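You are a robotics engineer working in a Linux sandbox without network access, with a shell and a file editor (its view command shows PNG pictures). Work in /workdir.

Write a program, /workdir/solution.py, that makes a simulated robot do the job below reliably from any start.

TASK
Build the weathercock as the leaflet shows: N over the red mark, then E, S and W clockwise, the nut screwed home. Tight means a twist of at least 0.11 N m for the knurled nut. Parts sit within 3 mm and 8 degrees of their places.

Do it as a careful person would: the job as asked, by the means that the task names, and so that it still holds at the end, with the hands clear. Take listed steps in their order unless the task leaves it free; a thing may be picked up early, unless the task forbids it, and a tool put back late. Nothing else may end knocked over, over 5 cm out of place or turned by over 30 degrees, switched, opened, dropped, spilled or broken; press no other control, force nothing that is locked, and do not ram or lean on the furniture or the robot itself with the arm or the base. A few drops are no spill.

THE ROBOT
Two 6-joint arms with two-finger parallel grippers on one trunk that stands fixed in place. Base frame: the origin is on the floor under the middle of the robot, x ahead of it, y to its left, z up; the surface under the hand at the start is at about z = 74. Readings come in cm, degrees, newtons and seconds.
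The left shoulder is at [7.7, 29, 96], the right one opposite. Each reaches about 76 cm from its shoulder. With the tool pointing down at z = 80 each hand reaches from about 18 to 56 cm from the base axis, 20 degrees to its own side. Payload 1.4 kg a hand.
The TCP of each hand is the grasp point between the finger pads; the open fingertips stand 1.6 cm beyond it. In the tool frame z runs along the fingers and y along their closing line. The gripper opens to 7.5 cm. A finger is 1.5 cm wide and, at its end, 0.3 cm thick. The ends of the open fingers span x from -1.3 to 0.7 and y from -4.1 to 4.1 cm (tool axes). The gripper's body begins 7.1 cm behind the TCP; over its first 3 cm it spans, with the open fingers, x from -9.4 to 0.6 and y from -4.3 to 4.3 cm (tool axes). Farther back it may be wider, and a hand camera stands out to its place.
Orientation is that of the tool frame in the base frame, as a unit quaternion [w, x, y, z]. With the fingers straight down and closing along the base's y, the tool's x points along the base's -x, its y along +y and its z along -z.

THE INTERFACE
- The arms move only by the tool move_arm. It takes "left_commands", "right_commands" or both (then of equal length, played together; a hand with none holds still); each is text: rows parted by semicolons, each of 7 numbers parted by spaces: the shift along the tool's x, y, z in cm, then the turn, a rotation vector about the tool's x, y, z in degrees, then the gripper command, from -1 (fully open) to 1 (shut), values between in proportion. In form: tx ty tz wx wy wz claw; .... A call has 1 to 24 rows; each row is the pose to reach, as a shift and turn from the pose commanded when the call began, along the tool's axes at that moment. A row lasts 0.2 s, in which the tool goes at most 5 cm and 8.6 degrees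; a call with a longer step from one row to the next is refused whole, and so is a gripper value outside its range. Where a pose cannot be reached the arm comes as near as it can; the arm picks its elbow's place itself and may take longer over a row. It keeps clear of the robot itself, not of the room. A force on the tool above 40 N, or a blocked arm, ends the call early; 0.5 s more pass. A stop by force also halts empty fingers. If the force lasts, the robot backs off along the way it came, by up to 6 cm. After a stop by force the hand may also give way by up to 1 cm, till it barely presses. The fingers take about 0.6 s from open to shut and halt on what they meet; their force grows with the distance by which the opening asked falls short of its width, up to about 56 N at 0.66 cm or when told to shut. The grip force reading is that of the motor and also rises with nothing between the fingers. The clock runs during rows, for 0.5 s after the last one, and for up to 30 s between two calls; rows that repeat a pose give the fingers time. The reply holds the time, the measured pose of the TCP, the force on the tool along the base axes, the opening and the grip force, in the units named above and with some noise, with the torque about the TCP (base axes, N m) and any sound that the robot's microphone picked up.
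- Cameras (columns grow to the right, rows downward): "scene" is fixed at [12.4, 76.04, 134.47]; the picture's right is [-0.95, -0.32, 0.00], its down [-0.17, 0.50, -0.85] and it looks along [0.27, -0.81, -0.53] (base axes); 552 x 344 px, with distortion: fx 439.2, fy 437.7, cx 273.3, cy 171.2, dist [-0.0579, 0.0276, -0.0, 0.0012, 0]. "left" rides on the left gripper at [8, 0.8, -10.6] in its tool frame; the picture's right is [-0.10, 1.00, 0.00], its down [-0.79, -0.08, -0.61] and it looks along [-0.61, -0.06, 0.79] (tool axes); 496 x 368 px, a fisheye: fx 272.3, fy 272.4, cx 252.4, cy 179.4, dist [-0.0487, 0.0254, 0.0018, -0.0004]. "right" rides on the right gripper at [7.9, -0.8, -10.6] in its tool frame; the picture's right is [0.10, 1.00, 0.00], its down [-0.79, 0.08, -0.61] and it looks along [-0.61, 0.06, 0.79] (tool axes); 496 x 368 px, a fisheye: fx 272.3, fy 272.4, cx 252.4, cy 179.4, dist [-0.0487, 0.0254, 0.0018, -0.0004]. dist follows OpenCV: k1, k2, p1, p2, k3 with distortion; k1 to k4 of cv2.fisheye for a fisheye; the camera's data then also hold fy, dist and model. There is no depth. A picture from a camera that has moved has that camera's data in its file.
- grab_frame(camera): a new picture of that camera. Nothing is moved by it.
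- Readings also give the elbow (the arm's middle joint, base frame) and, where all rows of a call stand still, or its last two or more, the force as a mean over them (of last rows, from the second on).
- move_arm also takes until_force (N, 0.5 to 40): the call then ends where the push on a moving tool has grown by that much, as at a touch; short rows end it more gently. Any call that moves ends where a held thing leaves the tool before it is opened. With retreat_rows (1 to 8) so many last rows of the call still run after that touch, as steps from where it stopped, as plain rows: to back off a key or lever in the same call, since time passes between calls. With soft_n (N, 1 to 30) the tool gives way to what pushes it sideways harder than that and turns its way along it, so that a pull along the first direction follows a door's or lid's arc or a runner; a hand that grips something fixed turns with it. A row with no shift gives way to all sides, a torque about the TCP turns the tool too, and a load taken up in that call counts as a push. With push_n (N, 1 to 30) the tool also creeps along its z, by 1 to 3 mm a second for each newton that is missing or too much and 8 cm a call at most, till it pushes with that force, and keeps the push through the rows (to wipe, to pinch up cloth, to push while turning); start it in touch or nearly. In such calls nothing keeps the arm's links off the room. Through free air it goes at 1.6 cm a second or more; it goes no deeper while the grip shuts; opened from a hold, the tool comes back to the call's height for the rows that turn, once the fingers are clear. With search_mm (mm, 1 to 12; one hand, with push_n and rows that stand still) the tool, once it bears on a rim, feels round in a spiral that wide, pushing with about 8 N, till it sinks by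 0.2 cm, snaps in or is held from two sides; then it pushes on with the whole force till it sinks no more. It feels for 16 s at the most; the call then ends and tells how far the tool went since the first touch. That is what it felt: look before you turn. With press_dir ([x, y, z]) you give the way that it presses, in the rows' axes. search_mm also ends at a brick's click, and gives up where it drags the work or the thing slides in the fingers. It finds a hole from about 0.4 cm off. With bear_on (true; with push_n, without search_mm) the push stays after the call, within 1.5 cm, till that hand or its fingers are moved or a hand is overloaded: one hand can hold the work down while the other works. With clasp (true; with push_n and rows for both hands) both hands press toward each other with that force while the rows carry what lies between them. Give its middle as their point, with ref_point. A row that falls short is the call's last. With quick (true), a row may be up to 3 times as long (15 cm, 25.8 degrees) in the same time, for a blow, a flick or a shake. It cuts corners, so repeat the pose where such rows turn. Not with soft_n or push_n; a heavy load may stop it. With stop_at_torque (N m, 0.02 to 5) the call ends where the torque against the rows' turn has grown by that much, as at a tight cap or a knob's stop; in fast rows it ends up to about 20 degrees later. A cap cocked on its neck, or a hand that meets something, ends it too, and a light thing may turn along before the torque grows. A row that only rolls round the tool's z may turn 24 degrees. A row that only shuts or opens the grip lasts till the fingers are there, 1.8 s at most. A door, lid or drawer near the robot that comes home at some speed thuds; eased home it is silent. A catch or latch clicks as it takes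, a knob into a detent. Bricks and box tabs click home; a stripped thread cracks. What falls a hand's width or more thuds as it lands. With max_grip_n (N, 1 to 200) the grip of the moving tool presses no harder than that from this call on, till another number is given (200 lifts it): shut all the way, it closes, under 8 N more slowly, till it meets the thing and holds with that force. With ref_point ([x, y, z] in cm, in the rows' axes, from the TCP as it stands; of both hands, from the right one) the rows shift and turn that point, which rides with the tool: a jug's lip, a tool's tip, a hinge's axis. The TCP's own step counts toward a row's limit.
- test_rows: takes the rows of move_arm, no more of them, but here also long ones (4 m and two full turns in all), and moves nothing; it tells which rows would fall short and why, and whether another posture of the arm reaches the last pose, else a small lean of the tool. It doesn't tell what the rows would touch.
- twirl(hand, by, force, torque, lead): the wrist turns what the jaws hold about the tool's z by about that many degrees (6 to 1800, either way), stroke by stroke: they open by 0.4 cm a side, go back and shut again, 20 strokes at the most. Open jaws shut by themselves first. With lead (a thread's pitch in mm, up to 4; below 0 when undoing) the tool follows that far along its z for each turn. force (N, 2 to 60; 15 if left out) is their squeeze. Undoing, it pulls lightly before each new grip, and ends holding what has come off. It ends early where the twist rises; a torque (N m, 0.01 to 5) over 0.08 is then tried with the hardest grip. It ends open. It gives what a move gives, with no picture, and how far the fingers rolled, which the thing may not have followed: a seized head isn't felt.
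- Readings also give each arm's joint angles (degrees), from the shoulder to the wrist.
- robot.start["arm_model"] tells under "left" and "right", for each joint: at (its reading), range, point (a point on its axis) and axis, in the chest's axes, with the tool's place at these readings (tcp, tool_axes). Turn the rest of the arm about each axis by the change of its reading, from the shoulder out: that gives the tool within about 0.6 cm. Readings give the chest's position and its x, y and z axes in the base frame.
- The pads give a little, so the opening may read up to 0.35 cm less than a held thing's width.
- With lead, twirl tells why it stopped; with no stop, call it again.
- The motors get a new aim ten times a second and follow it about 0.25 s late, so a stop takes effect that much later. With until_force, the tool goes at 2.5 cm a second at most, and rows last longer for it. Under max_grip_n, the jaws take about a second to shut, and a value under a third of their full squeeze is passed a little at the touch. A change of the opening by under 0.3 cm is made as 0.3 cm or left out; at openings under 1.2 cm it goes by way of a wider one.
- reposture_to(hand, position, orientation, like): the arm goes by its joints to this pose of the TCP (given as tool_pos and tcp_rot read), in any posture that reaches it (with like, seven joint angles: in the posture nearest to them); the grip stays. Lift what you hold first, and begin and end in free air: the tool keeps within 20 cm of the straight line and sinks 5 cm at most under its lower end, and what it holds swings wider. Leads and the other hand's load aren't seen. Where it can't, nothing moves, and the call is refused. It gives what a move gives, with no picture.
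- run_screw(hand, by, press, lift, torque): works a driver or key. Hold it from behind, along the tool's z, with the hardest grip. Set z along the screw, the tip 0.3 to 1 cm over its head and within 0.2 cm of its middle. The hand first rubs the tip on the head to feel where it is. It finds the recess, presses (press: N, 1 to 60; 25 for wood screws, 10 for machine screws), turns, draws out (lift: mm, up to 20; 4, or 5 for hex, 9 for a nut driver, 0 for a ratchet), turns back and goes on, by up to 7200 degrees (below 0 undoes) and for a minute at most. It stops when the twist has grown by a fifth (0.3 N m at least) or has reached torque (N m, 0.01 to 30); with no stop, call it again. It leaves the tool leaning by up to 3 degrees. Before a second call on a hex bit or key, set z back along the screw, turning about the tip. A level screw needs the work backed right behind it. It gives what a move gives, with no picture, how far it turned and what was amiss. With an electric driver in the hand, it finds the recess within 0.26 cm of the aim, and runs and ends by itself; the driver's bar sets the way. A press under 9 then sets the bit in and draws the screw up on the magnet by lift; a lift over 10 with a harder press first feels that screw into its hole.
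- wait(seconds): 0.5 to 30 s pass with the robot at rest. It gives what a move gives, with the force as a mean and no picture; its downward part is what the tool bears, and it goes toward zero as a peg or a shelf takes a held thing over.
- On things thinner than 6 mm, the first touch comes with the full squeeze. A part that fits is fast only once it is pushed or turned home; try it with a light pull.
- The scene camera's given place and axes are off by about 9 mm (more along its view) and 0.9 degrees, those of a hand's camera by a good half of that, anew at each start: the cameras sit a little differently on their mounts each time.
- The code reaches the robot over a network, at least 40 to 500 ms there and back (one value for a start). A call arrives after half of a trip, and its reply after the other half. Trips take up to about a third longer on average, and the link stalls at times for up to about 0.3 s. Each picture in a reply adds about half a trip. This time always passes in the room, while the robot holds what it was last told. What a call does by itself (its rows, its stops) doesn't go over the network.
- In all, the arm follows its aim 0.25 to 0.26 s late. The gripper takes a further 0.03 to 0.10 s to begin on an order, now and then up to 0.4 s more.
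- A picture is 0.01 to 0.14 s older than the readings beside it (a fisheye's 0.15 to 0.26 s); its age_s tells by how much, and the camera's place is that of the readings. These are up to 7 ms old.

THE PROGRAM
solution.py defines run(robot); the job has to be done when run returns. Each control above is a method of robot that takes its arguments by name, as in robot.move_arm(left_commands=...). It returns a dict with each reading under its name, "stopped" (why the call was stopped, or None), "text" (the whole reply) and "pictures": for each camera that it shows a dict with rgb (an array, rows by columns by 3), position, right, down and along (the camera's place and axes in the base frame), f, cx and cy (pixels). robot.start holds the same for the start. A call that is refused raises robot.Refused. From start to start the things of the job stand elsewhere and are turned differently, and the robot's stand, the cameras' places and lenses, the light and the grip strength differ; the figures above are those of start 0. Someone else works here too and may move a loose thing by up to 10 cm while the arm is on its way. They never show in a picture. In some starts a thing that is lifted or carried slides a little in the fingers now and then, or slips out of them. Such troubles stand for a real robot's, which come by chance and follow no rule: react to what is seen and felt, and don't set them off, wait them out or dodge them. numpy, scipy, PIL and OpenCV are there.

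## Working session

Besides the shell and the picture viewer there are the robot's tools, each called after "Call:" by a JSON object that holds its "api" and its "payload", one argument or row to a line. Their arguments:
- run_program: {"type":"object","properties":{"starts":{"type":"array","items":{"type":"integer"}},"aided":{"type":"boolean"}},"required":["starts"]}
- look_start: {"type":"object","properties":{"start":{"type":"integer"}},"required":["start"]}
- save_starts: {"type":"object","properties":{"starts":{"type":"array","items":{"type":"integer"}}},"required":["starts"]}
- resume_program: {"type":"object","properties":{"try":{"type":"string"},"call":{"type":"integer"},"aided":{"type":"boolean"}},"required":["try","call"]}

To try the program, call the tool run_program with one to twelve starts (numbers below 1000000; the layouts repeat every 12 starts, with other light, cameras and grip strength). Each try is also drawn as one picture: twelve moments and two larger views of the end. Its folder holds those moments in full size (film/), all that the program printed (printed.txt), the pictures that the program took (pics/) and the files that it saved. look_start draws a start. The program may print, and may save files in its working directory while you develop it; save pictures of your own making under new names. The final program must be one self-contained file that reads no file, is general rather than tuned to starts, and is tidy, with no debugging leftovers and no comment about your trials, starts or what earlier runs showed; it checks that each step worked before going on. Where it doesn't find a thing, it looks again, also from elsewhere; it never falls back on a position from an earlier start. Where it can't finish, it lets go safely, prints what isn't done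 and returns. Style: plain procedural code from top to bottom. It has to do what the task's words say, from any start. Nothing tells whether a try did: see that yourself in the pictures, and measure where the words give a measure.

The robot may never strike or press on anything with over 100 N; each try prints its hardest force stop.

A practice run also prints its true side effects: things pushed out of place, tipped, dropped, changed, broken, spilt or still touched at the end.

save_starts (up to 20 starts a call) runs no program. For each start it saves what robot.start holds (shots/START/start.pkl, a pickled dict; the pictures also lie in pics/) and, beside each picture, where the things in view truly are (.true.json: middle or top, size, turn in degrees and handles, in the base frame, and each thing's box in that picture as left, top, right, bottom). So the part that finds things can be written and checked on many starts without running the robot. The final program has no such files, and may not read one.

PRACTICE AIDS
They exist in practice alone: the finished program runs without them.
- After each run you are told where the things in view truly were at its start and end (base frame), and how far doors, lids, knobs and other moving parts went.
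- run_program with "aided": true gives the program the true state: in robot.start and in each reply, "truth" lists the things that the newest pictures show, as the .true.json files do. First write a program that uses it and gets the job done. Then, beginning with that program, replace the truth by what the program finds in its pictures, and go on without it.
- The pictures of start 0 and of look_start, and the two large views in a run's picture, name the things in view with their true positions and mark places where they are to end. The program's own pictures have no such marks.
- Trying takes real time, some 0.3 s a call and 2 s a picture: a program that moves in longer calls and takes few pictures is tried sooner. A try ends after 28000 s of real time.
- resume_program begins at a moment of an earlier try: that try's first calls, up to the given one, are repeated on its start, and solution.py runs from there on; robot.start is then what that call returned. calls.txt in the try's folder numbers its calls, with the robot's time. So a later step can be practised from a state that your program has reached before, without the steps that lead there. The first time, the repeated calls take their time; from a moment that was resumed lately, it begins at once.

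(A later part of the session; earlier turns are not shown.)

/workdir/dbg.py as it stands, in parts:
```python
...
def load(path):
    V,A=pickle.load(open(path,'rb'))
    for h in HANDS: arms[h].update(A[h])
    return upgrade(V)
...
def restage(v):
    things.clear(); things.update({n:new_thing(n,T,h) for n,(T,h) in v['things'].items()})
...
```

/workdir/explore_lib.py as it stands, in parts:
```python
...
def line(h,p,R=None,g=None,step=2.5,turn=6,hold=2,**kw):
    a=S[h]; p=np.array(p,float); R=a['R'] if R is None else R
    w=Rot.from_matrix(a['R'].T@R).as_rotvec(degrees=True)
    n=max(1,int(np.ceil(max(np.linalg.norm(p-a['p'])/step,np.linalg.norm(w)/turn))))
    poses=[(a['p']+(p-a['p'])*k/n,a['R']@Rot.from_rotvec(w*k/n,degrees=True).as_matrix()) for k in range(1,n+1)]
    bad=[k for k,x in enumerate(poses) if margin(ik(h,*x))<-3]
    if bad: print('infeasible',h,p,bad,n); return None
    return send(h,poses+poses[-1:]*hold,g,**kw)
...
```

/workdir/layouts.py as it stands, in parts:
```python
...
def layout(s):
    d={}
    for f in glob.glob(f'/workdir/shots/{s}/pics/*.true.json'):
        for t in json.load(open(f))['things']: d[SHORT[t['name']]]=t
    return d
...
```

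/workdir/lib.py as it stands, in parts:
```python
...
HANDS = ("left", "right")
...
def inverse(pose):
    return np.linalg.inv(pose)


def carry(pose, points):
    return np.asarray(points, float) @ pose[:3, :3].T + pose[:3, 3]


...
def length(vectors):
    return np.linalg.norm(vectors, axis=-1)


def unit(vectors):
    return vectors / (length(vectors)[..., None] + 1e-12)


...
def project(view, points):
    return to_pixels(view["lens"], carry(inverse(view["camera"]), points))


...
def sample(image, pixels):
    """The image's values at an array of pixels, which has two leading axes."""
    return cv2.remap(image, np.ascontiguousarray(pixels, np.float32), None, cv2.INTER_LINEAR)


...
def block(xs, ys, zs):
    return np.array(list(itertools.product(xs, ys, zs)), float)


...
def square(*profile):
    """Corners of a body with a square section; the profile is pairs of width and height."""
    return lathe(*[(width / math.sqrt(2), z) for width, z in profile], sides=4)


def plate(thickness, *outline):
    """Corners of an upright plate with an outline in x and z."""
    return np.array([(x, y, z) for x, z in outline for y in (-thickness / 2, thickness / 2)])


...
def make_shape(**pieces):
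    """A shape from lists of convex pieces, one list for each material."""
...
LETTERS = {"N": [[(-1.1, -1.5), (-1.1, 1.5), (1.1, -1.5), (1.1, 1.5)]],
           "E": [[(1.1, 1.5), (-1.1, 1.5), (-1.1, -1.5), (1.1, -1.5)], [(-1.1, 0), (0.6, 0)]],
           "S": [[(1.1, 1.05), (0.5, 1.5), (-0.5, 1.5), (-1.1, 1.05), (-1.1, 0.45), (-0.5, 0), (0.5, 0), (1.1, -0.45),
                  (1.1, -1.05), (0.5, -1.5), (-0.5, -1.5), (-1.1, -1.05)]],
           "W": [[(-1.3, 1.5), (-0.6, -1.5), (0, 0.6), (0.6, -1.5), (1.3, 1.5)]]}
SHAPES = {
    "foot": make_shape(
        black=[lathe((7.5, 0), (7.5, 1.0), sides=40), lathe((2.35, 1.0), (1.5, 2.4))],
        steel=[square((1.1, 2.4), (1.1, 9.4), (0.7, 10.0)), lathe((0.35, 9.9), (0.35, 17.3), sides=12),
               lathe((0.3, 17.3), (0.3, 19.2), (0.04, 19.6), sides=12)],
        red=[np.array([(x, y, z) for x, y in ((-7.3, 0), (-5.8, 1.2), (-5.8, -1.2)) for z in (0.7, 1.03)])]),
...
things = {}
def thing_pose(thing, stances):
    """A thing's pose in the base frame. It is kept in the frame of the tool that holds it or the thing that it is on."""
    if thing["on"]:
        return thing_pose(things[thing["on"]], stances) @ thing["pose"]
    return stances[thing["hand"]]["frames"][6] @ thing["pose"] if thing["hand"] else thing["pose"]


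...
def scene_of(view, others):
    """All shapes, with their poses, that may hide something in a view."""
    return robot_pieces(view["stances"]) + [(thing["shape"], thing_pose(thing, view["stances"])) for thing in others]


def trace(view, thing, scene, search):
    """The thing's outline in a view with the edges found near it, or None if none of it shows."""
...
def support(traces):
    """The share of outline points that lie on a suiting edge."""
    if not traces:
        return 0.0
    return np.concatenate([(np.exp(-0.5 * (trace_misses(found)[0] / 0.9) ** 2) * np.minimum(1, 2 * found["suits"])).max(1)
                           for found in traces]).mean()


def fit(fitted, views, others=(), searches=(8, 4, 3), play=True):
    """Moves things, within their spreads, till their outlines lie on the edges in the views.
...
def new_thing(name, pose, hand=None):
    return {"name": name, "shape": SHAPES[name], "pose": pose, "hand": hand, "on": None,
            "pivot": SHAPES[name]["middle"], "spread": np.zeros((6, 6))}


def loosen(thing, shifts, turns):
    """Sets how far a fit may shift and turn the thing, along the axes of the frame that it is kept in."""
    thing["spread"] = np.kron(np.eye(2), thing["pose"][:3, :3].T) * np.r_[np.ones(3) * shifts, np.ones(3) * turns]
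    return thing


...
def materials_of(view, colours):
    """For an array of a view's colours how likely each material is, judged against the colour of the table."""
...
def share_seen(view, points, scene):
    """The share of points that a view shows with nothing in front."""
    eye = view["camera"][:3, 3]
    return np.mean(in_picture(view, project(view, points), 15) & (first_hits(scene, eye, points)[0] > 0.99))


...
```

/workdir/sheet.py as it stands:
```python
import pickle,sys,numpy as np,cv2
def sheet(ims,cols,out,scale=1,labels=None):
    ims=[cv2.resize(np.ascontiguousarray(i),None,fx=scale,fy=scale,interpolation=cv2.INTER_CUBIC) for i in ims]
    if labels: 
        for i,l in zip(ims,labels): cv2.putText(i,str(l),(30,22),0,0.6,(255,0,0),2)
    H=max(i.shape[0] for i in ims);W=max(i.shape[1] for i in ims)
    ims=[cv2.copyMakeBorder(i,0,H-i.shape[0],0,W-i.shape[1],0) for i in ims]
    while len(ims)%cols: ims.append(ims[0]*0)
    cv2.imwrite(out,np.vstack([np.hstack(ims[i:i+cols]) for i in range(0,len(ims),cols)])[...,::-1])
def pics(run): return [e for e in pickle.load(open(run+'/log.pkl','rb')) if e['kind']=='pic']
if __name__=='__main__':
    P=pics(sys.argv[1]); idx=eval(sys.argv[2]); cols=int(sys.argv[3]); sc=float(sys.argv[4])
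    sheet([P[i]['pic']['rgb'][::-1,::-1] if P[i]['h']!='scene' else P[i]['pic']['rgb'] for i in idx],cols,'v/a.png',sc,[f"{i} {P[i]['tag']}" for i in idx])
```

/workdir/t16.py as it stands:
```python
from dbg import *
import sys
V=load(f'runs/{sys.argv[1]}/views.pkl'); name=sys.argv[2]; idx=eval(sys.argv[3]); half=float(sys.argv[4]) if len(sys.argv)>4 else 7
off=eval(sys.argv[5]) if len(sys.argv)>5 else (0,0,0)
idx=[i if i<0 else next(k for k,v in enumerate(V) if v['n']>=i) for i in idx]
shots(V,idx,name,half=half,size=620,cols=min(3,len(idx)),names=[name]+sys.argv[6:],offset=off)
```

```bash
cd /workdir; sed -n '/CHECKPOINT hub 14/,$p' runs/028_start3/printed.txt | cut -c1-200 | head -30; echo; tail -22 runs/028_start5/printed.txt | cut -c1-220; echo; tail -7 runs/028_start6/printed.txt | cut -c1-220; echo;  tail -12 runs/028_start9/printed.txt | cut -c1-220
```

```text
  [263] eased [ 0.27 -0.03  0.59]
  [264] eased [ 0.19 -0.01  0.53]
  [268] over [-0.11  0.01  0.48]
  [269] over [ 0.13 -0.04 -0.84]
  [271] in hand 1.48 [-0.03  0.01  0.05] [-0.4 -0.  -0.8] s0.77/323 [ 0.04 -0.02 -0.01] [-0. -0.  0.] s0.68/1082 [-0.   -0.01 -0.01] [ 0.  -0.  -0.8] s0.64/695 like 0.69 T[59.3, 22.7, 83.8] y88 t1
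  [271] entered [ 0.1   0.03 -0.83]
  [272] lower [ 0.09 -0.02  0.11] 0.7 [0.2, -1.6, 2.1]
  [274] in hand 1.48 [0.01 0.02 0.05] [0.1 0.  0.5] s0.76/314 [ 0.1  -0.07  0.06] [-0.  -0.   0.1] s0.66/1101 [-0.   -0.01  0.  ] [ 0.  -0.   0.1] s0.63/701 like 0.69 T[59.4, 22.7, 83.2] y86 t1
  [274] down [0.09 0.07 0.09]
  [278] seated [-0.08  0.02 -0.02] [ 0.1 -1.8  0.2] s0.75/318 like 0.76 T[59.4, 22.7, 83.0] y87 t2
CHECKPOINT E 281
  [281] S
  [281] aside W l start t55 az-25 p0.1 c8.0 r49 > l rest(g 34,-16) t55 az-71 p0.1 c8.0 r45
  [284] seen 5.0 [ 0.01 -0.01 -0.01] [ 0.1  0.1 -0.8] s0.76/177 like 0.82 T[59.1, 31.3, 74.6] y71 t90
  [286] seen 2.0 [ 0.03  0.01 -0.02] [0.1 0.2 0.9] s0.75/375 like 0.76 T[59.1, 31.3, 74.6] y71 t90
  [288] off [ 0.06  0.06 -0.04  0.2   0.08  0.22] gap 1.46 1.6 [ 0.05  0.07 -0.02]
  [290] in hand 1.46 [-0.02 -0.04 -0.02] [0.4 1.9 0.4] s0.69/197 like 0.79 T[58.9, 31.2, 78.3] y71 t91
  [290] aside W l rest(g 34,-16) t57 az-70 p0.1 c8.0 r46
Trouble: no clear way for the left arm.
CHECKPOINT trouble 290
Not done: S, W, small ball, ring, arrow, nut, screwing, cockerel.
cpu 168 ....................................................................................................................................................................................................................

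CHECKPOINT large ball 123
  [123] aside ring l start t48 az-39 p0.5 c3.0 r26 > l rest(g 37,-11) t48 az-54 p0.5 c3.0 r47
  [126] seen 5.0 [-0.03 -0.01 -0.01] [0.  0.1 0.4] s0.74/65 like -0.01 T[66.0, 9.4, 74.4] y74 t0
Trouble: the ring is not where it was.
CHECKPOINT trouble 126
Not done: hub, N, E, S, W, small ball, ring, arrow, nut, screwing, cockerel.
cpu 81 .....................................................................................................................................................................................................................

CHECKPOINT surveyed 79
  [79] large ball l start t42 az49^ p2.3 c0.2 r39 > l seat t42 az-89^ p2.3 c0.2 r21
  [82] seen 5.0 [ 0.09 -0.12  0.04] [ 0.2 -0.1 -0.4] s0.76/174 like 0.67 T[37.5, 12.6, 76.3] y127 t0
  [84] seen 2.0 [ 0.01 -0.01  0.05] [ 0.3 -0.1  0.1] s0.80/374 like 0.72 T[37.5, 12.6, 76.3] y127 t0
  [89] off [ 0.01  0.01 -0.07 -0.6  -0.1   0.22] gap 5.18 5.2 [ 0.01  0.01 -0.08]
  [91] in hand 5.18 [ 0.14 -0.02 -0.24] [ 0.1 -0.9  0.1] s0.70/233 like 0.76 T[37.4, 12.7, 80.2] y127 t1
CHECKPOINT large ball 91
  [91] large ball l seat t43 az40^ p2.3 c0.2 r12
Trouble: the right camera finds no place to look from.
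CHECKPOINT trouble 93
Not done: large ball, hub, N, E, S, W, small ball, ring, arrow, nut, screwing, cockerel.
cpu 77 .....................................................................................................................................................................................................................
```

```bash
cd /workdir; grep -E "^  \[[0-9]+\] N |in hand|lies" runs/028_start3/printed.txt | tail -16 | cut -c1-170; python3 - <<'EOF'
from layouts import layout
for s in range(12):
    L=layout(s); print(s,' '.join('%s(%.0f,%.0f,%.0f)'%(n[:5],*t['centre'][:2],t['yaw']) for n,t in L.items()))
EOF
python3 t16.py 028_start6 ring "[-1]" 7
```

```text
  [232] lies [-0.13  0.05  0.01] [-0.  -0.1  0.3] s0.62/268 like 0.92 T[38.6, -17.9, 74.6] y-176 t90
  [232] N r start t12 az5 p3.0 c4.0 r49 > r seat t90 az84 p3.0 c4.0 r10
  [242] in hand 0.47 [-0.19 -0.02  0.22] [ 1.8 -2.  -0.8] s0.71/195 like 0.94 T[38.6, -17.9, 78.4] y-175 t90
  [242] N r rest(back 41,-18) t11 az-0 p3.0 c4.0 r48 > r rest(back 41,-18) t12 az-14 p3.0 c4.0 r48 > r seat t90 az84 p3.0 c4.0 r10
  [244] in hand 0.47 [-0.03 -0.02  0.08] [ 0.7 -0.4  0.1] s0.79/202 like 0.95 T[38.5, -18.0, 78.7] y166 t88
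  [249] lies [-0.05  0.19  0.01] [-0.  -0.1  0.5] s0.60/271 like 0.92 T[38.6, -17.8, 74.6] y166 t90
  [249] N r start t12 az-13 p3.0 c4.0 r48 > r seat t90 az84 p3.0 c4.0 r10
  [260] in hand 0.49 [-0.09 -0.04  0.16] [ 1.6 -1.9 -0.5] s0.76/199 like 0.95 T[38.5, -17.8, 78.5] y166 t90
  [260] N r rest(back 41,-18) t10 az-2 p3.0 c4.0 r48 > r rest(back 41,-18) t12 az-14 p3.0 c4.0 r48 > r seat t90 az84 p3.0 c4.0 r10
  [262] in hand 0.49 [-0.01 -0.    0.03] [ 1.2 -0.2  0.2] s0.78/200 like 0.95 T[38.6, -18.0, 78.8] y165 t88
  [267] lies [-0.02  0.09  0.02] [-0.1 -0.1  0.1] s0.58/270 like 0.92 T[38.6, -17.9, 74.6] y166 t90
  [267] N r start t12 az-14 p3.0 c4.0 r48 > r seat t90 az84 p3.0 c4.0 r10
  [279] in hand 0.47 [-0.15 -0.03  0.18] [ 1.9 -1.4 -0. ] s0.74/203 like 0.95 T[38.5, -17.9, 78.3] y166 t89
  [279] N r rest(back 41,-18) t12 az-1 p3.0 c4.0 r49 > r rest(back 41,-18) t12 az-14 p3.0 c4.0 r48 > r seat t90 az84 p3.0 c4.0 r10
  [281] in hand 0.47 [-0.05 -0.01  0.09] [ 0.5 -0.7 -0.1] s0.77/204 like 0.95 T[38.7, -17.9, 78.8] y166 t88
  [286] lies [-0.12  0.07  0.01] [-0.  -0.1  0.2] s0.60/269 like 0.92 T[38.5, -17.9, 74.6] y166 t90
0 large(54,34,-177) hub(29,-3,-35) N(61,14,27) E(45,14,-1) S(35,17,-29) W(43,-3,-67) small(48,-30,73) ring(56,-23,-138) arrow(28,-22,45) cock(65,-27,-64) nut(59,-15,-43) foot(54,-4,-90)
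1 large(33,12,89) hub(55,17,-95) N(38,23,87) E(64,27,-94) S(69,38,-120) W(58,47,-67) small(34,2,136) ring(45,-38,1) arrow(31,-19,-57) cock(60,-31,125) nut(42,-8,168) foot(54,1,-90)
2 large(38,18,-5) hub(50,46,4) N(31,25,-6) E(64,30,99) S(56,18,159) W(39,2,146) small(53,-28,-2) ring(50,-19,98) arrow(51,-42,17) cock(35,-23,-160) nut(60,-17,-79) foot(54,1,-90)
3 large(43,18,172) hub(56,22,148) N(70,11,42) E(34,34,129) S(64,36,106) W(33,10,-12) small(33,-10,78) ring(43,-41,-53) arrow(47,-20,50) cock(63,-15,-156) nut(38,-2,-34)
4 large(33,15,-123) hub(61,11,81) N(49,13,84) E(70,34,-124) S(35,5,134) W(52,33,28) small(38,-46,-51) ring(49,-29,64) arrow(37,-18,-157) cock(71,-35,-83) nut(54,-17,-105) foot(54,-4,-90)
5 large(36,14,57) hub(44,33,142) N(43,48,-69) E(69,32,175) S(75,43,-157) W(59,31,71) small(36,4,-87) ring(50,0,151) arrow(48,-24,-161) cock(62,-2,-129) nut(44,-3,65) foot(59,16,-90)
6 large(30,39,-57) hub(50,27,-154) N(58,46,-177) E(64,29,-109) S(35,12,-111) W(33,27,128) small(55,-6,27) ring(66,9,74) arrow(28,-14,101) cock(48,-19,68) nut(46,-2,-153) foot(54,11,-90)
7 large(46,17,-11) hub(35,-4,60) N(66,34,69) E(32,29,-51) S(36,10,124) W(56,18,46) small(45,-32,42) ring(46,-26,45) arrow(38,-16,2) cock(67,-19,100) nut(53,-34,-119)
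8 large(46,25,-114) hub(57,20,-30) N(35,19,-138) E(66,22,91) S(39,41,-34) W(42,9,-179) small(46,-30,-20) ring(46,-17,144) arrow(27,-26,-44) cock(71,-29,-125) nut(60,-13,95) foot(54,1,-90)
9 large(38,13,127) hub(66,32,6) N(37,45,-2) E(71,53,-40) S(36,27,-105) W(53,26,145) small(45,-26,-161) ring(55,-10,-80) arrow(49,-2,12) cock(34,-23,-26) nut(66,1,85) foot(54,11,-90)
10 large(26,21,50) hub(51,17,147) N(48,41,-14) E(41,24,86) S(67,37,116) W(35,25,-146) small(69,-12,-83) ring(35,-6,166) arrow(34,-39,-178) cock(48,-25,2) nut(52,-19,-13) foot(54,1,-90)
11 large(47,25,-47) hub(58,26,173) N(63,39,61) E(48,50,65) S(39,35,-37) W(34,10,-90) small(38,-3,-31) ring(68,-19,-133) arrow(47,-11,-79) cock(60,-6,-114) nut(38,-29,-120) foot(54,11,-90)
```

View /workdir/v/a.png

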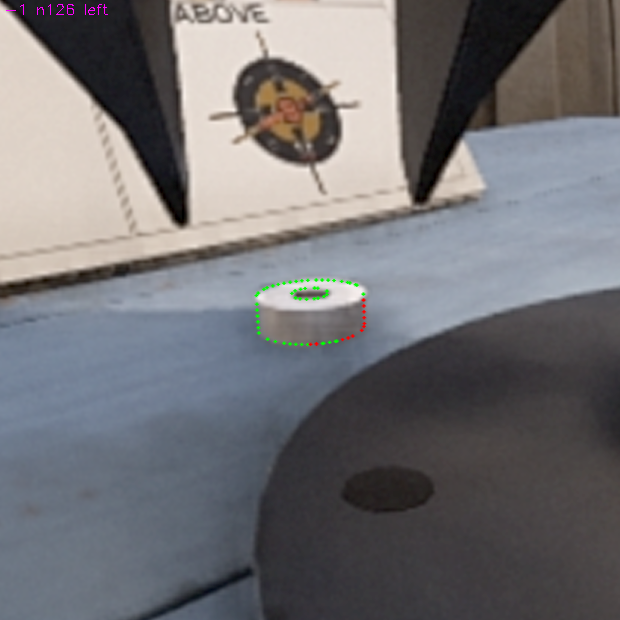

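```bash
cd /workdir; python3 - <<'EOF'
from dbg import *
L=pickle.load(open('runs/028_start10/log.pkl','rb'))
seen={}
for e in L:
    for t in e['reply'].get('truth') or []: seen[t['name']]=t
for t in seen.values(): print(t)
for n,s in SHAPES.items(): print(n,np.ptp(s['corners'],axis=0),s['middle'])
for run in ('028_start6','028_start10'):
  V=load(f'runs/{run}/views.pkl')
  for h in HANDS:
    out=[]
    for v in [v for v in V if v['hand']==h][:22]:
        materials_of(v,np.ones((1,3))); out.append('%d/%d/%d'%tuple(v['usual']))
    print(h,*out)
EOF
python3 t16.py 028_start3 N "[277,279]" 5.5
```

```text
{'name': 'large copper ball', 'centre': [54.0, 1.0, 78.7], 'size': [5.4, 5.1, 4.6], 'yaw': -11.0, 'tilt': 0, 'foot_top_z': [76.4, 81.0]}
{'name': 'compass hub', 'centre': [54.0, 1.0, 82.5], 'size': [8.6, 8.6, 3.0], 'yaw': 88.0, 'tilt': 0, 'foot_top_z': [81.0, 84.0]}
{'name': 'north arm', 'centre': [47.2, 1.2, 83.0], 'size': [8.9, 1.6, 4.2], 'yaw': 178.0, 'tilt': 2, 'foot_top_z': [80.8, 85.3]}
{'name': 'east arm', 'centre': [54.2, 7.8, 83.0], 'size': [8.9, 1.6, 4.2], 'yaw': 88.0, 'tilt': 2, 'foot_top_z': [80.8, 85.3]}
{'name': 'south arm', 'centre': [60.8, 0.8, 83.0], 'size': [9.0, 1.6, 4.2], 'yaw': -2.0, 'tilt': 2, 'foot_top_z': [80.8, 85.3]}
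{'name': 'west arm', 'centre': [53.8, -5.9, 83.1], 'size': [9.1, 1.6, 4.3], 'yaw': -92.0, 'tilt': 2, 'foot_top_z': [80.8, 85.4]}
{'name': 'small copper ball', 'centre': [53.9, 1.0, 85.6], 'size': [3.8, 3.6, 3.2], 'yaw': -59.0, 'tilt': 0, 'foot_top_z': [84.0, 87.2]}
{'name': 'bearing ring', 'centre': [54.0, 1.0, 87.6], 'size': [2.4, 2.4, 0.8], 'yaw': -145.0, 'tilt': 0, 'foot_top_z': [87.2, 88.0]}
{'name': 'wind arrow', 'centre': [53.9, 0.9, 89.2], 'size': [20.4, 2.4, 2.4], 'yaw': -78.0, 'tilt': 0, 'foot_top_z': [88.0, 90.4]}
{'name': 'copper cockerel', 'centre': [32.6, -10.2, 75.1], 'size': [10.0, 3.2, 10.3], 'yaw': -65.0, 'tilt': 98, 'foot_top_z': [72.7, 77.5]}
{'name': 'knurled nut', 'centre': [54.0, 1.0, 91.2], 'size': [2.8, 2.8, 1.2], 'yaw': 31.0, 'tilt': 0, 'foot_top_z': [90.6, 91.8]}
{'name': 'weathercock foot', 'centre': [54.0, 1.0, 83.8], 'size': [15.0, 15.0, 19.6], 'yaw': -90.0, 'tilt': 0, 'foot_top_z': [74.0, 93.6]}
{'name': 'leaflet', 'centre': [83.7, -4.6, 87.3], 'size': [42.0, 19.3, 26.5], 'yaw': -90.0, 'tilt': 0, 'foot_top_z': [74.0, 100.5]}
foot [14.95 14.95 19.6 ] [-0.   0.   9.8]
large ball [5.14 5.14 4.64] [0.  0.  2.3]
hub [8.56 8.56 3.04] [0.  0.  1.5]
small ball [3.56 3.56 3.24] [0.  0.  1.6]
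ring [2.38 2.38 0.84] [ 0.  -0.   0.4]
arrow [20.4   2.38  2.44] [ 0.  -0.   1.2]
nut [2.78 2.78 1.24] [ 0.  -0.   0.6]
cockerel [ 9.35  3.17 10.27] [-0.98 -0.    5.12]
rack [20.   6.6  2.9] [0.   0.   1.45]
leaflet [19.  43.  26.6] [ 9.5  0.  13.3]
unknown [ 83. 140.  27.] [58.5  0.  13.5]
N [8.82 1.6  4.2 ] [ 3.61 -0.    0.5 ]
E [8.66 1.6  4.17] [ 3.53 -0.    0.49]
S [8.8  1.6  4.22] [ 3.6  -0.    0.51]
W [9.01 1.6  4.12] [ 3.7  -0.    0.46]
left 123/132/146 116/124/135 113/118/124 105/114/127 113/120/132 110/118/132 108/116/130 114/121/134 121/129/142 123/132/145 102/111/123 105/112/126 114/122/135 123/129/142 124/131/143 111/115/126 123/129/140 121/126/137 108/114/123 116/122/132 105/111/121 108/63/38
right 107/114/124 115/123/135 97/104/116 116/122/131 113/119/130 112/116/126 113/118/129 96/103/114 97/104/116 93/100/112 117/122/131 117/121/130 106/112/122 114/117/122 118/122/126 115/119/128 115/120/128 116/120/128
left 105/123/148 80/94/115 110/132/159 101/118/144 118/137/164 107/127/155 105/124/152 106/123/147 126/148/176 119/139/166 112/133/161 107/125/151 85/101/126 82/98/122 72/87/108 75/89/110 78/94/117 93/97/109 87/81/91 110/102/112 90/106/130 88/102/125
right 115/129/146 84/95/110 103/117/136 131/144/160 123/137/156 118/133/150 135/150/167 118/133/152 104/118/136 98/111/127 115/127/144 110/120/133 95/107/124 80/68/53 64/53/39 102/97/95 95/107/121 94/106/120 71/58/47 86/82/78 90/100/114 88/97/111
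```

View /workdir/v/a.png

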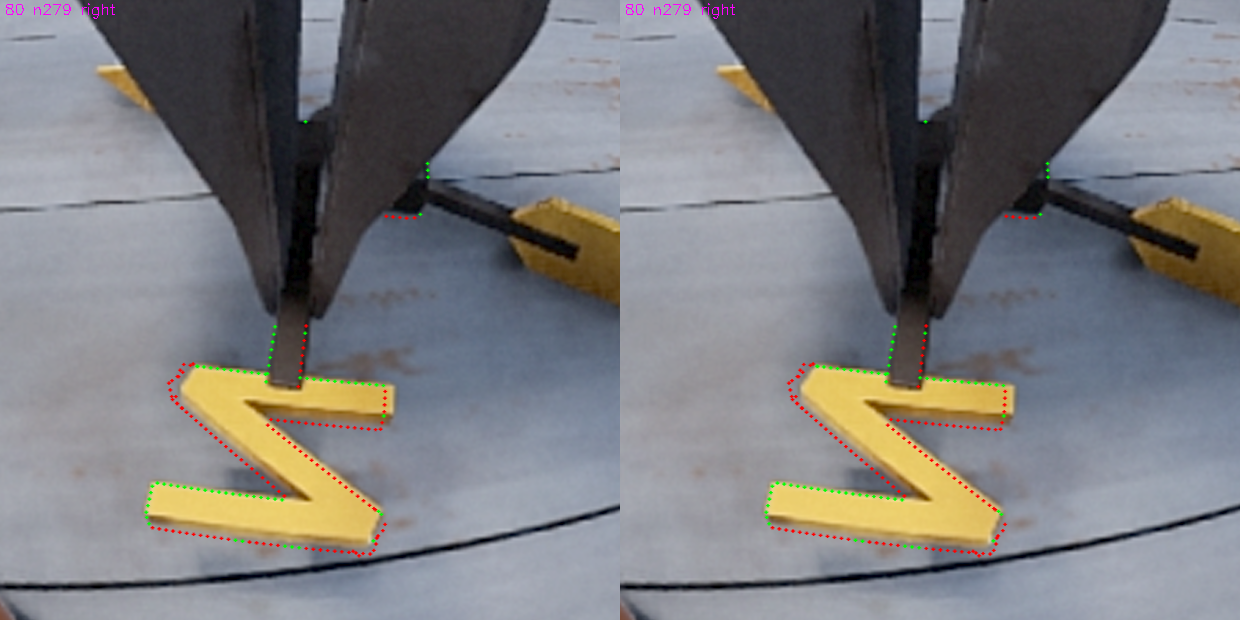

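```bash
cd /workdir; cat rect.py | head -30; cat > t21.py <<'EOF'
from dbg import *
best={n:[] for n in LETTERS}
for s in (1,3,4,5,7,8,10,11,12):
    V=load(f'runs/028_start{s}/views.pkl')
    for i,v in enumerate(V[26:-1],26):
        restage(V[i+1]); later=dict(things); restage(v)
        for n in LETTERS:
            t=things[n]
            if is_lost_(t) if False else t['pose'][2,3]<0 and not t['hand']: continue
            if later[n]['hand']==t['hand']: t['pose']=later[n]['pose']
            P=thing_pose(t,v['stances']); e=carry(inverse(P),v['camera'][:3,3])-(6.6,0,.8)
            pts=carry(P,np.array([(x,np.sign(e[1])*.3,z) for x in (5.2,6.6,8) for z in (-1,.8,2.6)]))
            if length(e)<22 and abs(unit(e)[1])>.7 and share_seen(v,pts,scene_of(v,[x for x in things.values() if x is not t]))==1:
                sharp=cv2.Laplacian(v['image'][...,1],cv2.CV_32F).std()
                best[n].append((length(e)/abs(unit(e)[1])**2,s,i,v,P,e))
ims=[]
for n in LETTERS:
    used=set()
    for c,s,i,v,P,e in sorted(best[n],key=lambda x:x[0]):
        if s in used or len(used)>2: continue
        used.add(s); res=.0125
        X,Z=np.meshgrid(np.arange(4.2,9.2,res),np.arange(3.2,-1.6,-res))
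        im=sample(v['rgb'],project(v,carry(P,np.dstack([X,0*X+np.sign(e[1])*.25,Z])))).copy()
        for x in np.arange(4.5,9.2,.5): cv2.line(im,(int((x-4.2)/res),0),(int((x-4.2)/res),im.shape[0]),(255,0,0) if x%1==0 else (255,150,150),1)
        for z in np.arange(-1.2,3.2,.5): cv2.line(im,(0,int((3.2-z)/res)),(im.shape[1],int((3.2-z)/res)),(255,0,0) if abs(z-.8)<.01 else (255,150,150),1)
        cv2.putText(im,'%s s%d i%d %s'%(n,s,i,e.round(0)),(4,14),0,.5,(255,0,255)); ims.append(im)
sheet(ims,4,'v/a.png')
EOF
python3 t21.py
```

```text
from lib import *
import pickle
from sheet import sheet
np.set_printoptions(precision=2,suppress=True,linewidth=200)
def load(run):
    V,A=pickle.load(open(run+'/views.pkl','rb'))
    for h in HANDS: arms[h].update(A[h])
    return V
def rect(v,T,ax,ay,fix,rx,ry,res,label='',gamma=.6,grid=1):
    """picture on a plane of frame T: columns along axis ax, rows along axis ay"""
    a=np.arange(rx[0],rx[1],res); b=np.arange(ry[0],ry[1],res); P=np.full((len(b),len(a),3),float(fix)); P[...,ax]=a[None]; P[...,ay]=b[:,None]
    im=cv2.remap(v['rgb'],project(v,carry(T,P)).astype(np.float32),None,cv2.INTER_CUBIC); im=(255*(im/255.)**gamma).astype(np.uint8); o=im.copy()
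    for x in np.arange(np.ceil(rx[0]/grid)*grid,rx[1],grid):
        c=int(round((x-rx[0])/res)); cv2.line(o,(c,0),(c,len(b)),(255,0,0) if round(x/grid)%5==0 else (0,255,0),1)
    for y in np.arange(np.ceil(ry[0]/grid)*grid,ry[1],grid):
        c=int(round((y-ry[0])/res)); cv2.line(o,(0,c),(len(a),c),(255,0,0) if round(y/grid)%5==0 else (0,255,0),1)
    im=cv2.addWeighted(im,.8,o,.2,0)
    for x in np.arange(np.ceil(rx[0]/grid/5)*5*grid,rx[1],5*grid): cv2.putText(im,'%g'%x,(int((x-rx[0])/res),len(b)-4),0,.45,(255,0,0))
    for y in np.arange(np.ceil(ry[0]/grid/5)*5*grid,ry[1],5*grid): cv2.putText(im,'%g'%y,(2,int((y-ry[0])/res)),0,.45,(255,0,0))
    cv2.putText(im,label,(30,14),0,.5,(255,0,0)); return im
def old_views(run):
    from sheet import pics
    out=[]
    L=pickle.load(open(run+'/log.pkl','rb'))
    for h in HANDS: arms[h].pop('swing',None)
    for e in L:
        read(e['r'])
        if e['kind']=='pic' and e['h']!='scene':
            h=e['h']; v=dict(hand=h,rgb=e['pic']['rgb'],q=arms[h]['q'].copy(),lens=arms[h]['lens'],play=np.zeros(6),tag=e['tag'],state={k:(arms[k]['q'].copy(),arms[k]['gap']) for k in HANDS}); place_view(v); out.append(v)
    return out
```

View /workdir/v/a.png

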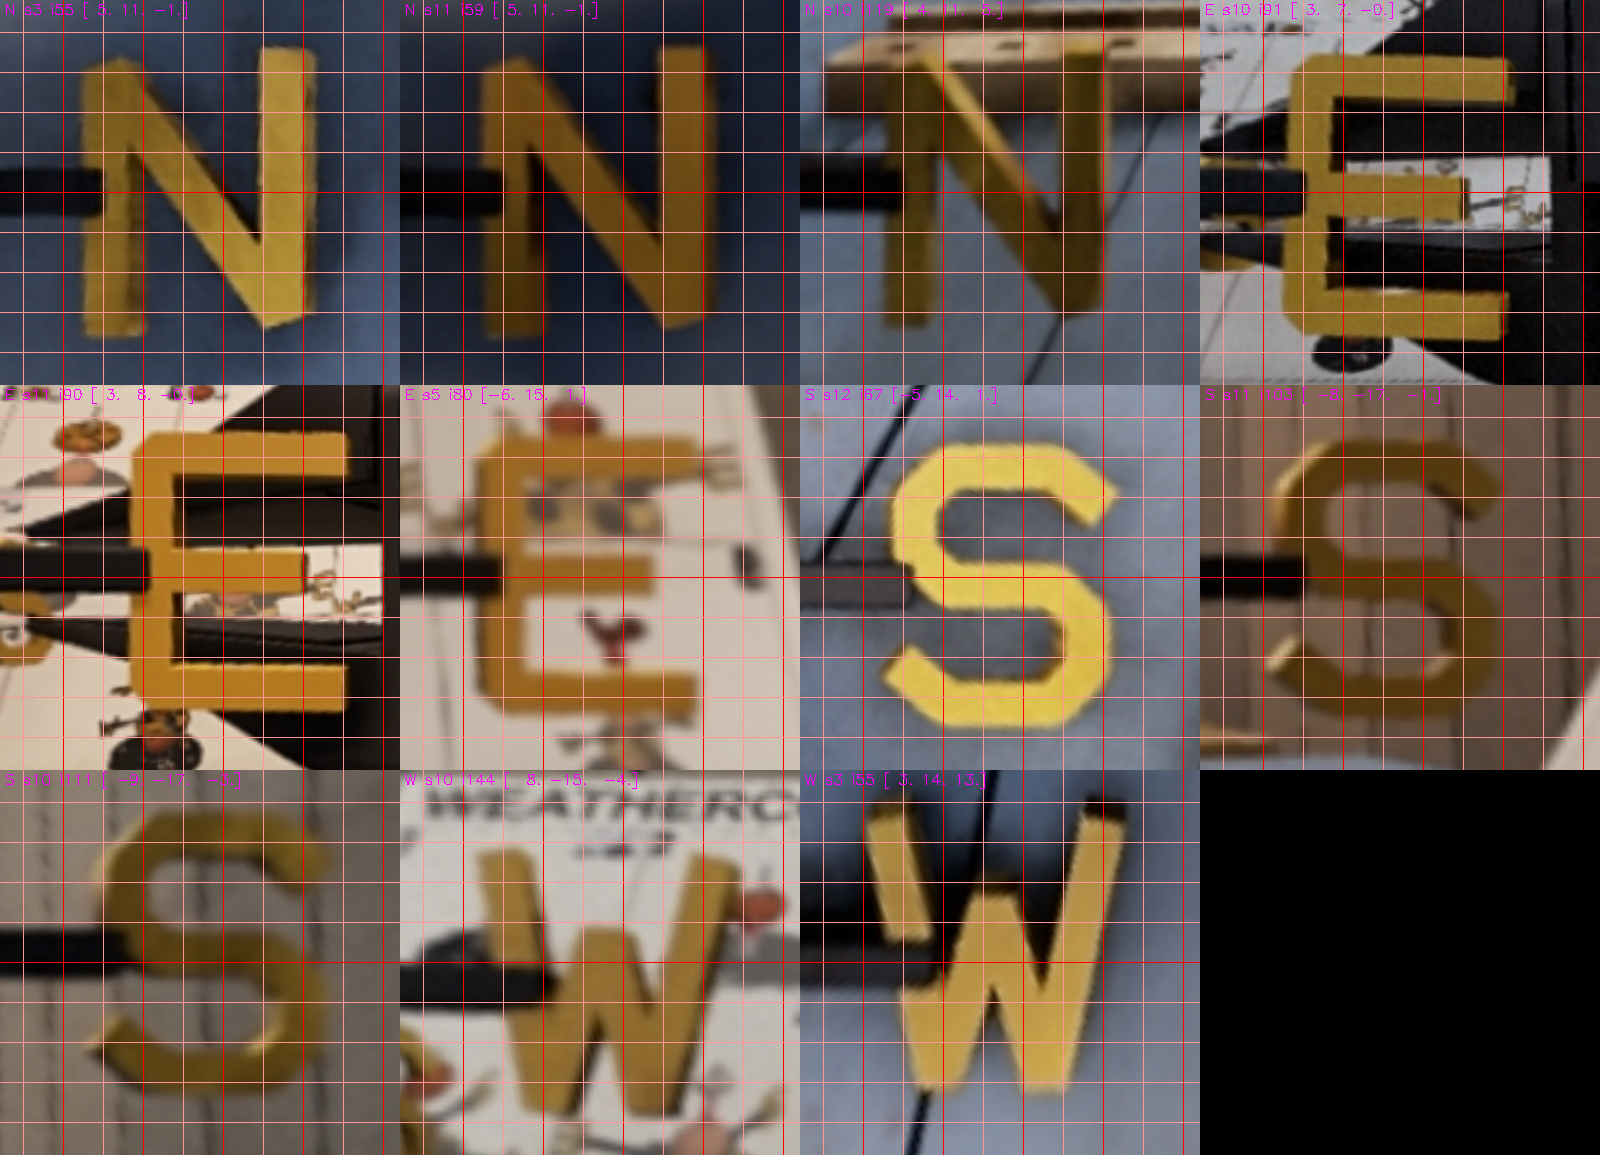

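```bash
cd /workdir; cat > t22.py <<'EOF'
from dbg import *
import lib,sys,copy
P0=dict(x0=5.5,wd=2.3,ht=3.0,mz=.8,w=.55,th=.4,ry=.5,rz=.5,blk=1.6,peg=1.0,pl=1.6,tip=.8,ch=.2,em=.75,s1=.25,s2=.15,s3=.35,w0=.08,w1=.25,w2=.7,xw=0.)
def build(n,p):
    a,b,c=p['s1'],p['s2'],p['s3']
    lines={'N':[[(0,0),(0,1),(1,0),(1,1)]],'E':[[(1,1),(0,1),(0,0),(1,0)],[(0,.5),(p['em'],.5)]],
     'S':[[(1,1-b),(1-a,1),(a,1),(0,1-b),(0,1-c),(a,.5),(1-a,.5),(1,c),(1,b),(1-a,0),(a,0),(0,b)]],
     'W':[[(p['xw']-p['w0'],1),(p['xw']+p['w1'],0),(p['xw']+.5,p['w2']),(p['xw']+1-p['w1'],0),(p['xw']+1+p['w0'],1)]]}[n]
    pl=[]
    for line in lines:
        pts=np.array(line,float)*(p['wd'],p['ht'])+(p['x0'],p['mz']-p['ht']/2)
        al=unit(np.diff(pts,axis=0))*p['w']/2; ac=al[:,::-1]*(1,-1); pts[0]-=al[0]; pts[-1]+=al[-1]
        for k in range(len(al)):
            nx=ac[min(k+1,len(al)-1)]
            pl.append(plate(p['th'],pts[k]+ac[k],pts[k]-ac[k],pts[k+1]+ac[k],pts[k+1]-ac[k],pts[k+1]+nx,pts[k+1]-nx))
    return make_shape(black=[square((p['blk'],0),(p['blk'],1.6)),square((p['tip'],-p['pl']),(p['peg'],p['ch']-p['pl']),(p['peg'],0)),block((.8,5.5),(-p['ry']/2,p['ry']/2),(.8-p['rz']/2,.8+p['rz']/2))],gold=pl)
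cases=[]
for s in (1,3,4,5,7,8,10,11,12):
    V=load(f'runs/028_start{s}/views.pkl'); mine=[]
    for i,v in enumerate(V[26:-1],26):
        restage(V[i+1]); later=dict(things); restage(v)
        for n in LETTERS:
            t=things[n]
            if t['pose'][2,3]<-100: continue
            if later[n]['hand']==t['hand']: t['pose']=later[n]['pose']
            P=thing_pose(t,v['stances']); e=carry(inverse(P),v['camera'][:3,3])-(3,0,.8)
            if length(e)<21:
                sc=scene_of(v,things.values()); f=trace(v,t,sc,3)
                if f and (f['material']=='gold').sum()>60 and (f['material']=='black').sum()>45 and support([f])>.45: mine.append((n,v,P,[x for x in things.values() if x is not t]))
    for n in LETTERS:
        m=[c for c in mine if c[0]==n]; cases+=m[::1+len(m)//4]
print(len(cases),{n:sum(c[0]==n for c in cases) for n in LETTERS},flush=True)
poses=[c[2] for c in cases]
def score(p,names='NESW',keep=False):
    sh={n:build(n,p) for n in names}; out=[]
    for k,(n,v,P,others) in enumerate(cases):
        if n not in names: continue
        t={**new_thing(n,poses[k]),'shape':sh[n]}; fit([loosen(t,.5,5)],[v],others,(4,3) if keep else (3,),play=False); out.append(t['support'])
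        if keep: poses[k]=t['pose']
    return np.mean(out)
p=dict(P0); print(score(p,keep=True),score(p,keep=True),flush=True)
for rnd,f in enumerate((1,.6)):
  for key in p:
    if key in('blk','mz') : continue
    names={'em':'E','s1':'S','s2':'S','s3':'S','w0':'W','w1':'W','w2':'W','xw':'W'}.get(key,'NESW'); d=f*(.03 if len(names)==1 else .08)
    y=[score({**p,key:p[key]+k*d},names) for k in (-1,0,1)]
    cur=y[0]+y[2]-2*y[1]; step=np.clip((y[0]-y[2])/2/cur,-1.5,1.5) if cur<0 else np.argmax(y)-1
    p[key]+=step*d; print(key,'%.3f'%p[key],np.round(np.array(y)*100,1),flush=True)
  print(score(p,keep=True),{k:round(float(x),3) for k,x in p.items()},flush=True)
EOF
time python3 t22.py
```

```text
72 {'N': 31, 'E': 19, 'S': 10, 'W': 12}
0.7582011657267412 0.7588422336291241
x0 5.573 [74.4 75.9 76.3]
wd 2.180 [77.8 76.3 73.5]
ht 2.985 [77.3 77.7 76.9]
w 0.535 [76.2 77.8 74.2]
th 0.413 [75.6 77.8 76.7]
ry 0.583 [75.3 78.  79. ]
rz 0.536 [76.4 79.  78.9]
peg 1.017 [78.2 79.2 78.8]
pl 1.625 [78.7 79.3 79.2]
tip 0.791 [79.4 79.5 79.3]
ch 0.188 [79.4 79.5 79.4]
em 0.740 [80.1 80.2 79.7]
s1 0.205 [83.8 83.1 82.1]
s2 0.105 [86.1 84.1 81.3]
s3 0.348 [84.6 84.8 84.5]
w0 0.113 [69.6 73.8 75.4]
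w1 0.220 [78.9 75.4 72.3]
w2 0.730 [78.1 78.9 80.6]
xw 0.005 [80.  80.6 80.3]
0.8098987071246023 {'x0': 5.573, 'wd': 2.18, 'ht': 2.985, 'mz': 0.8, 'w': 0.535, 'th': 0.413, 'ry': 0.583, 'rz': 0.536, 'blk': 1.6, 'peg': 1.017, 'pl': 1.625, 'tip': 0.791, 'ch': 0.188, 'em': 0.74, 's1': 0.205, 's2': 0.105, 's3': 0.348, 'w0': 0.113, 'w1': 0.22, 'w2': 0.73, 'xw': 0.005}
x0 5.592 [80.6 81.2 81.1]
wd 2.187 [80.6 81.2 80.9]
ht 2.994 [80.7 81.2 81. ]
w 0.533 [80.1 81.1 79.9]
th 0.423 [80.2 81.1 80.7]
ry 0.555 [81.2 81.2 80.3]
rz 0.551 [80.3 81.4 81.2]
peg 1.012 [81.1 81.4 80.9]
pl 1.619 [81.3 81.5 81.2]
tip 0.797 [81.4 81.6 81.5]
ch 0.206 [81.5 81.6 81.6]
em 0.740 [80.9 81.2 80.8]
s1 0.200 [85.3 85.4 85.1]
s2 0.124 [83.3 85.7 86.6]
s3 0.346 [86.1 86.3 86. ]
w0 0.114 [81.2 82.1 81.4]
w1 0.195 [83.  82.  79.9]
w2 0.744 [82.1 83.3 83.6]
xw 0.009 [83.4 83.6 83.5]
0.8185605266122371 {'x0': 5.592, 'wd': 2.187, 'ht': 2.994, 'mz': 0.8, 'w': 0.533, 'th': 0.423, 'ry': 0.555, 'rz': 0.551, 'blk': 1.6, 'peg': 1.012, 'pl': 1.619, 'tip': 0.797, 'ch': 0.206, 'em': 0.74, 's1': 0.2, 's2': 0.124, 's3': 0.346, 'w0': 0.114, 'w1': 0.195, 'w2': 0.744, 'xw': 0.009}
real	0m36.738s
user	0m36.052s
sys	0m0.812s
```

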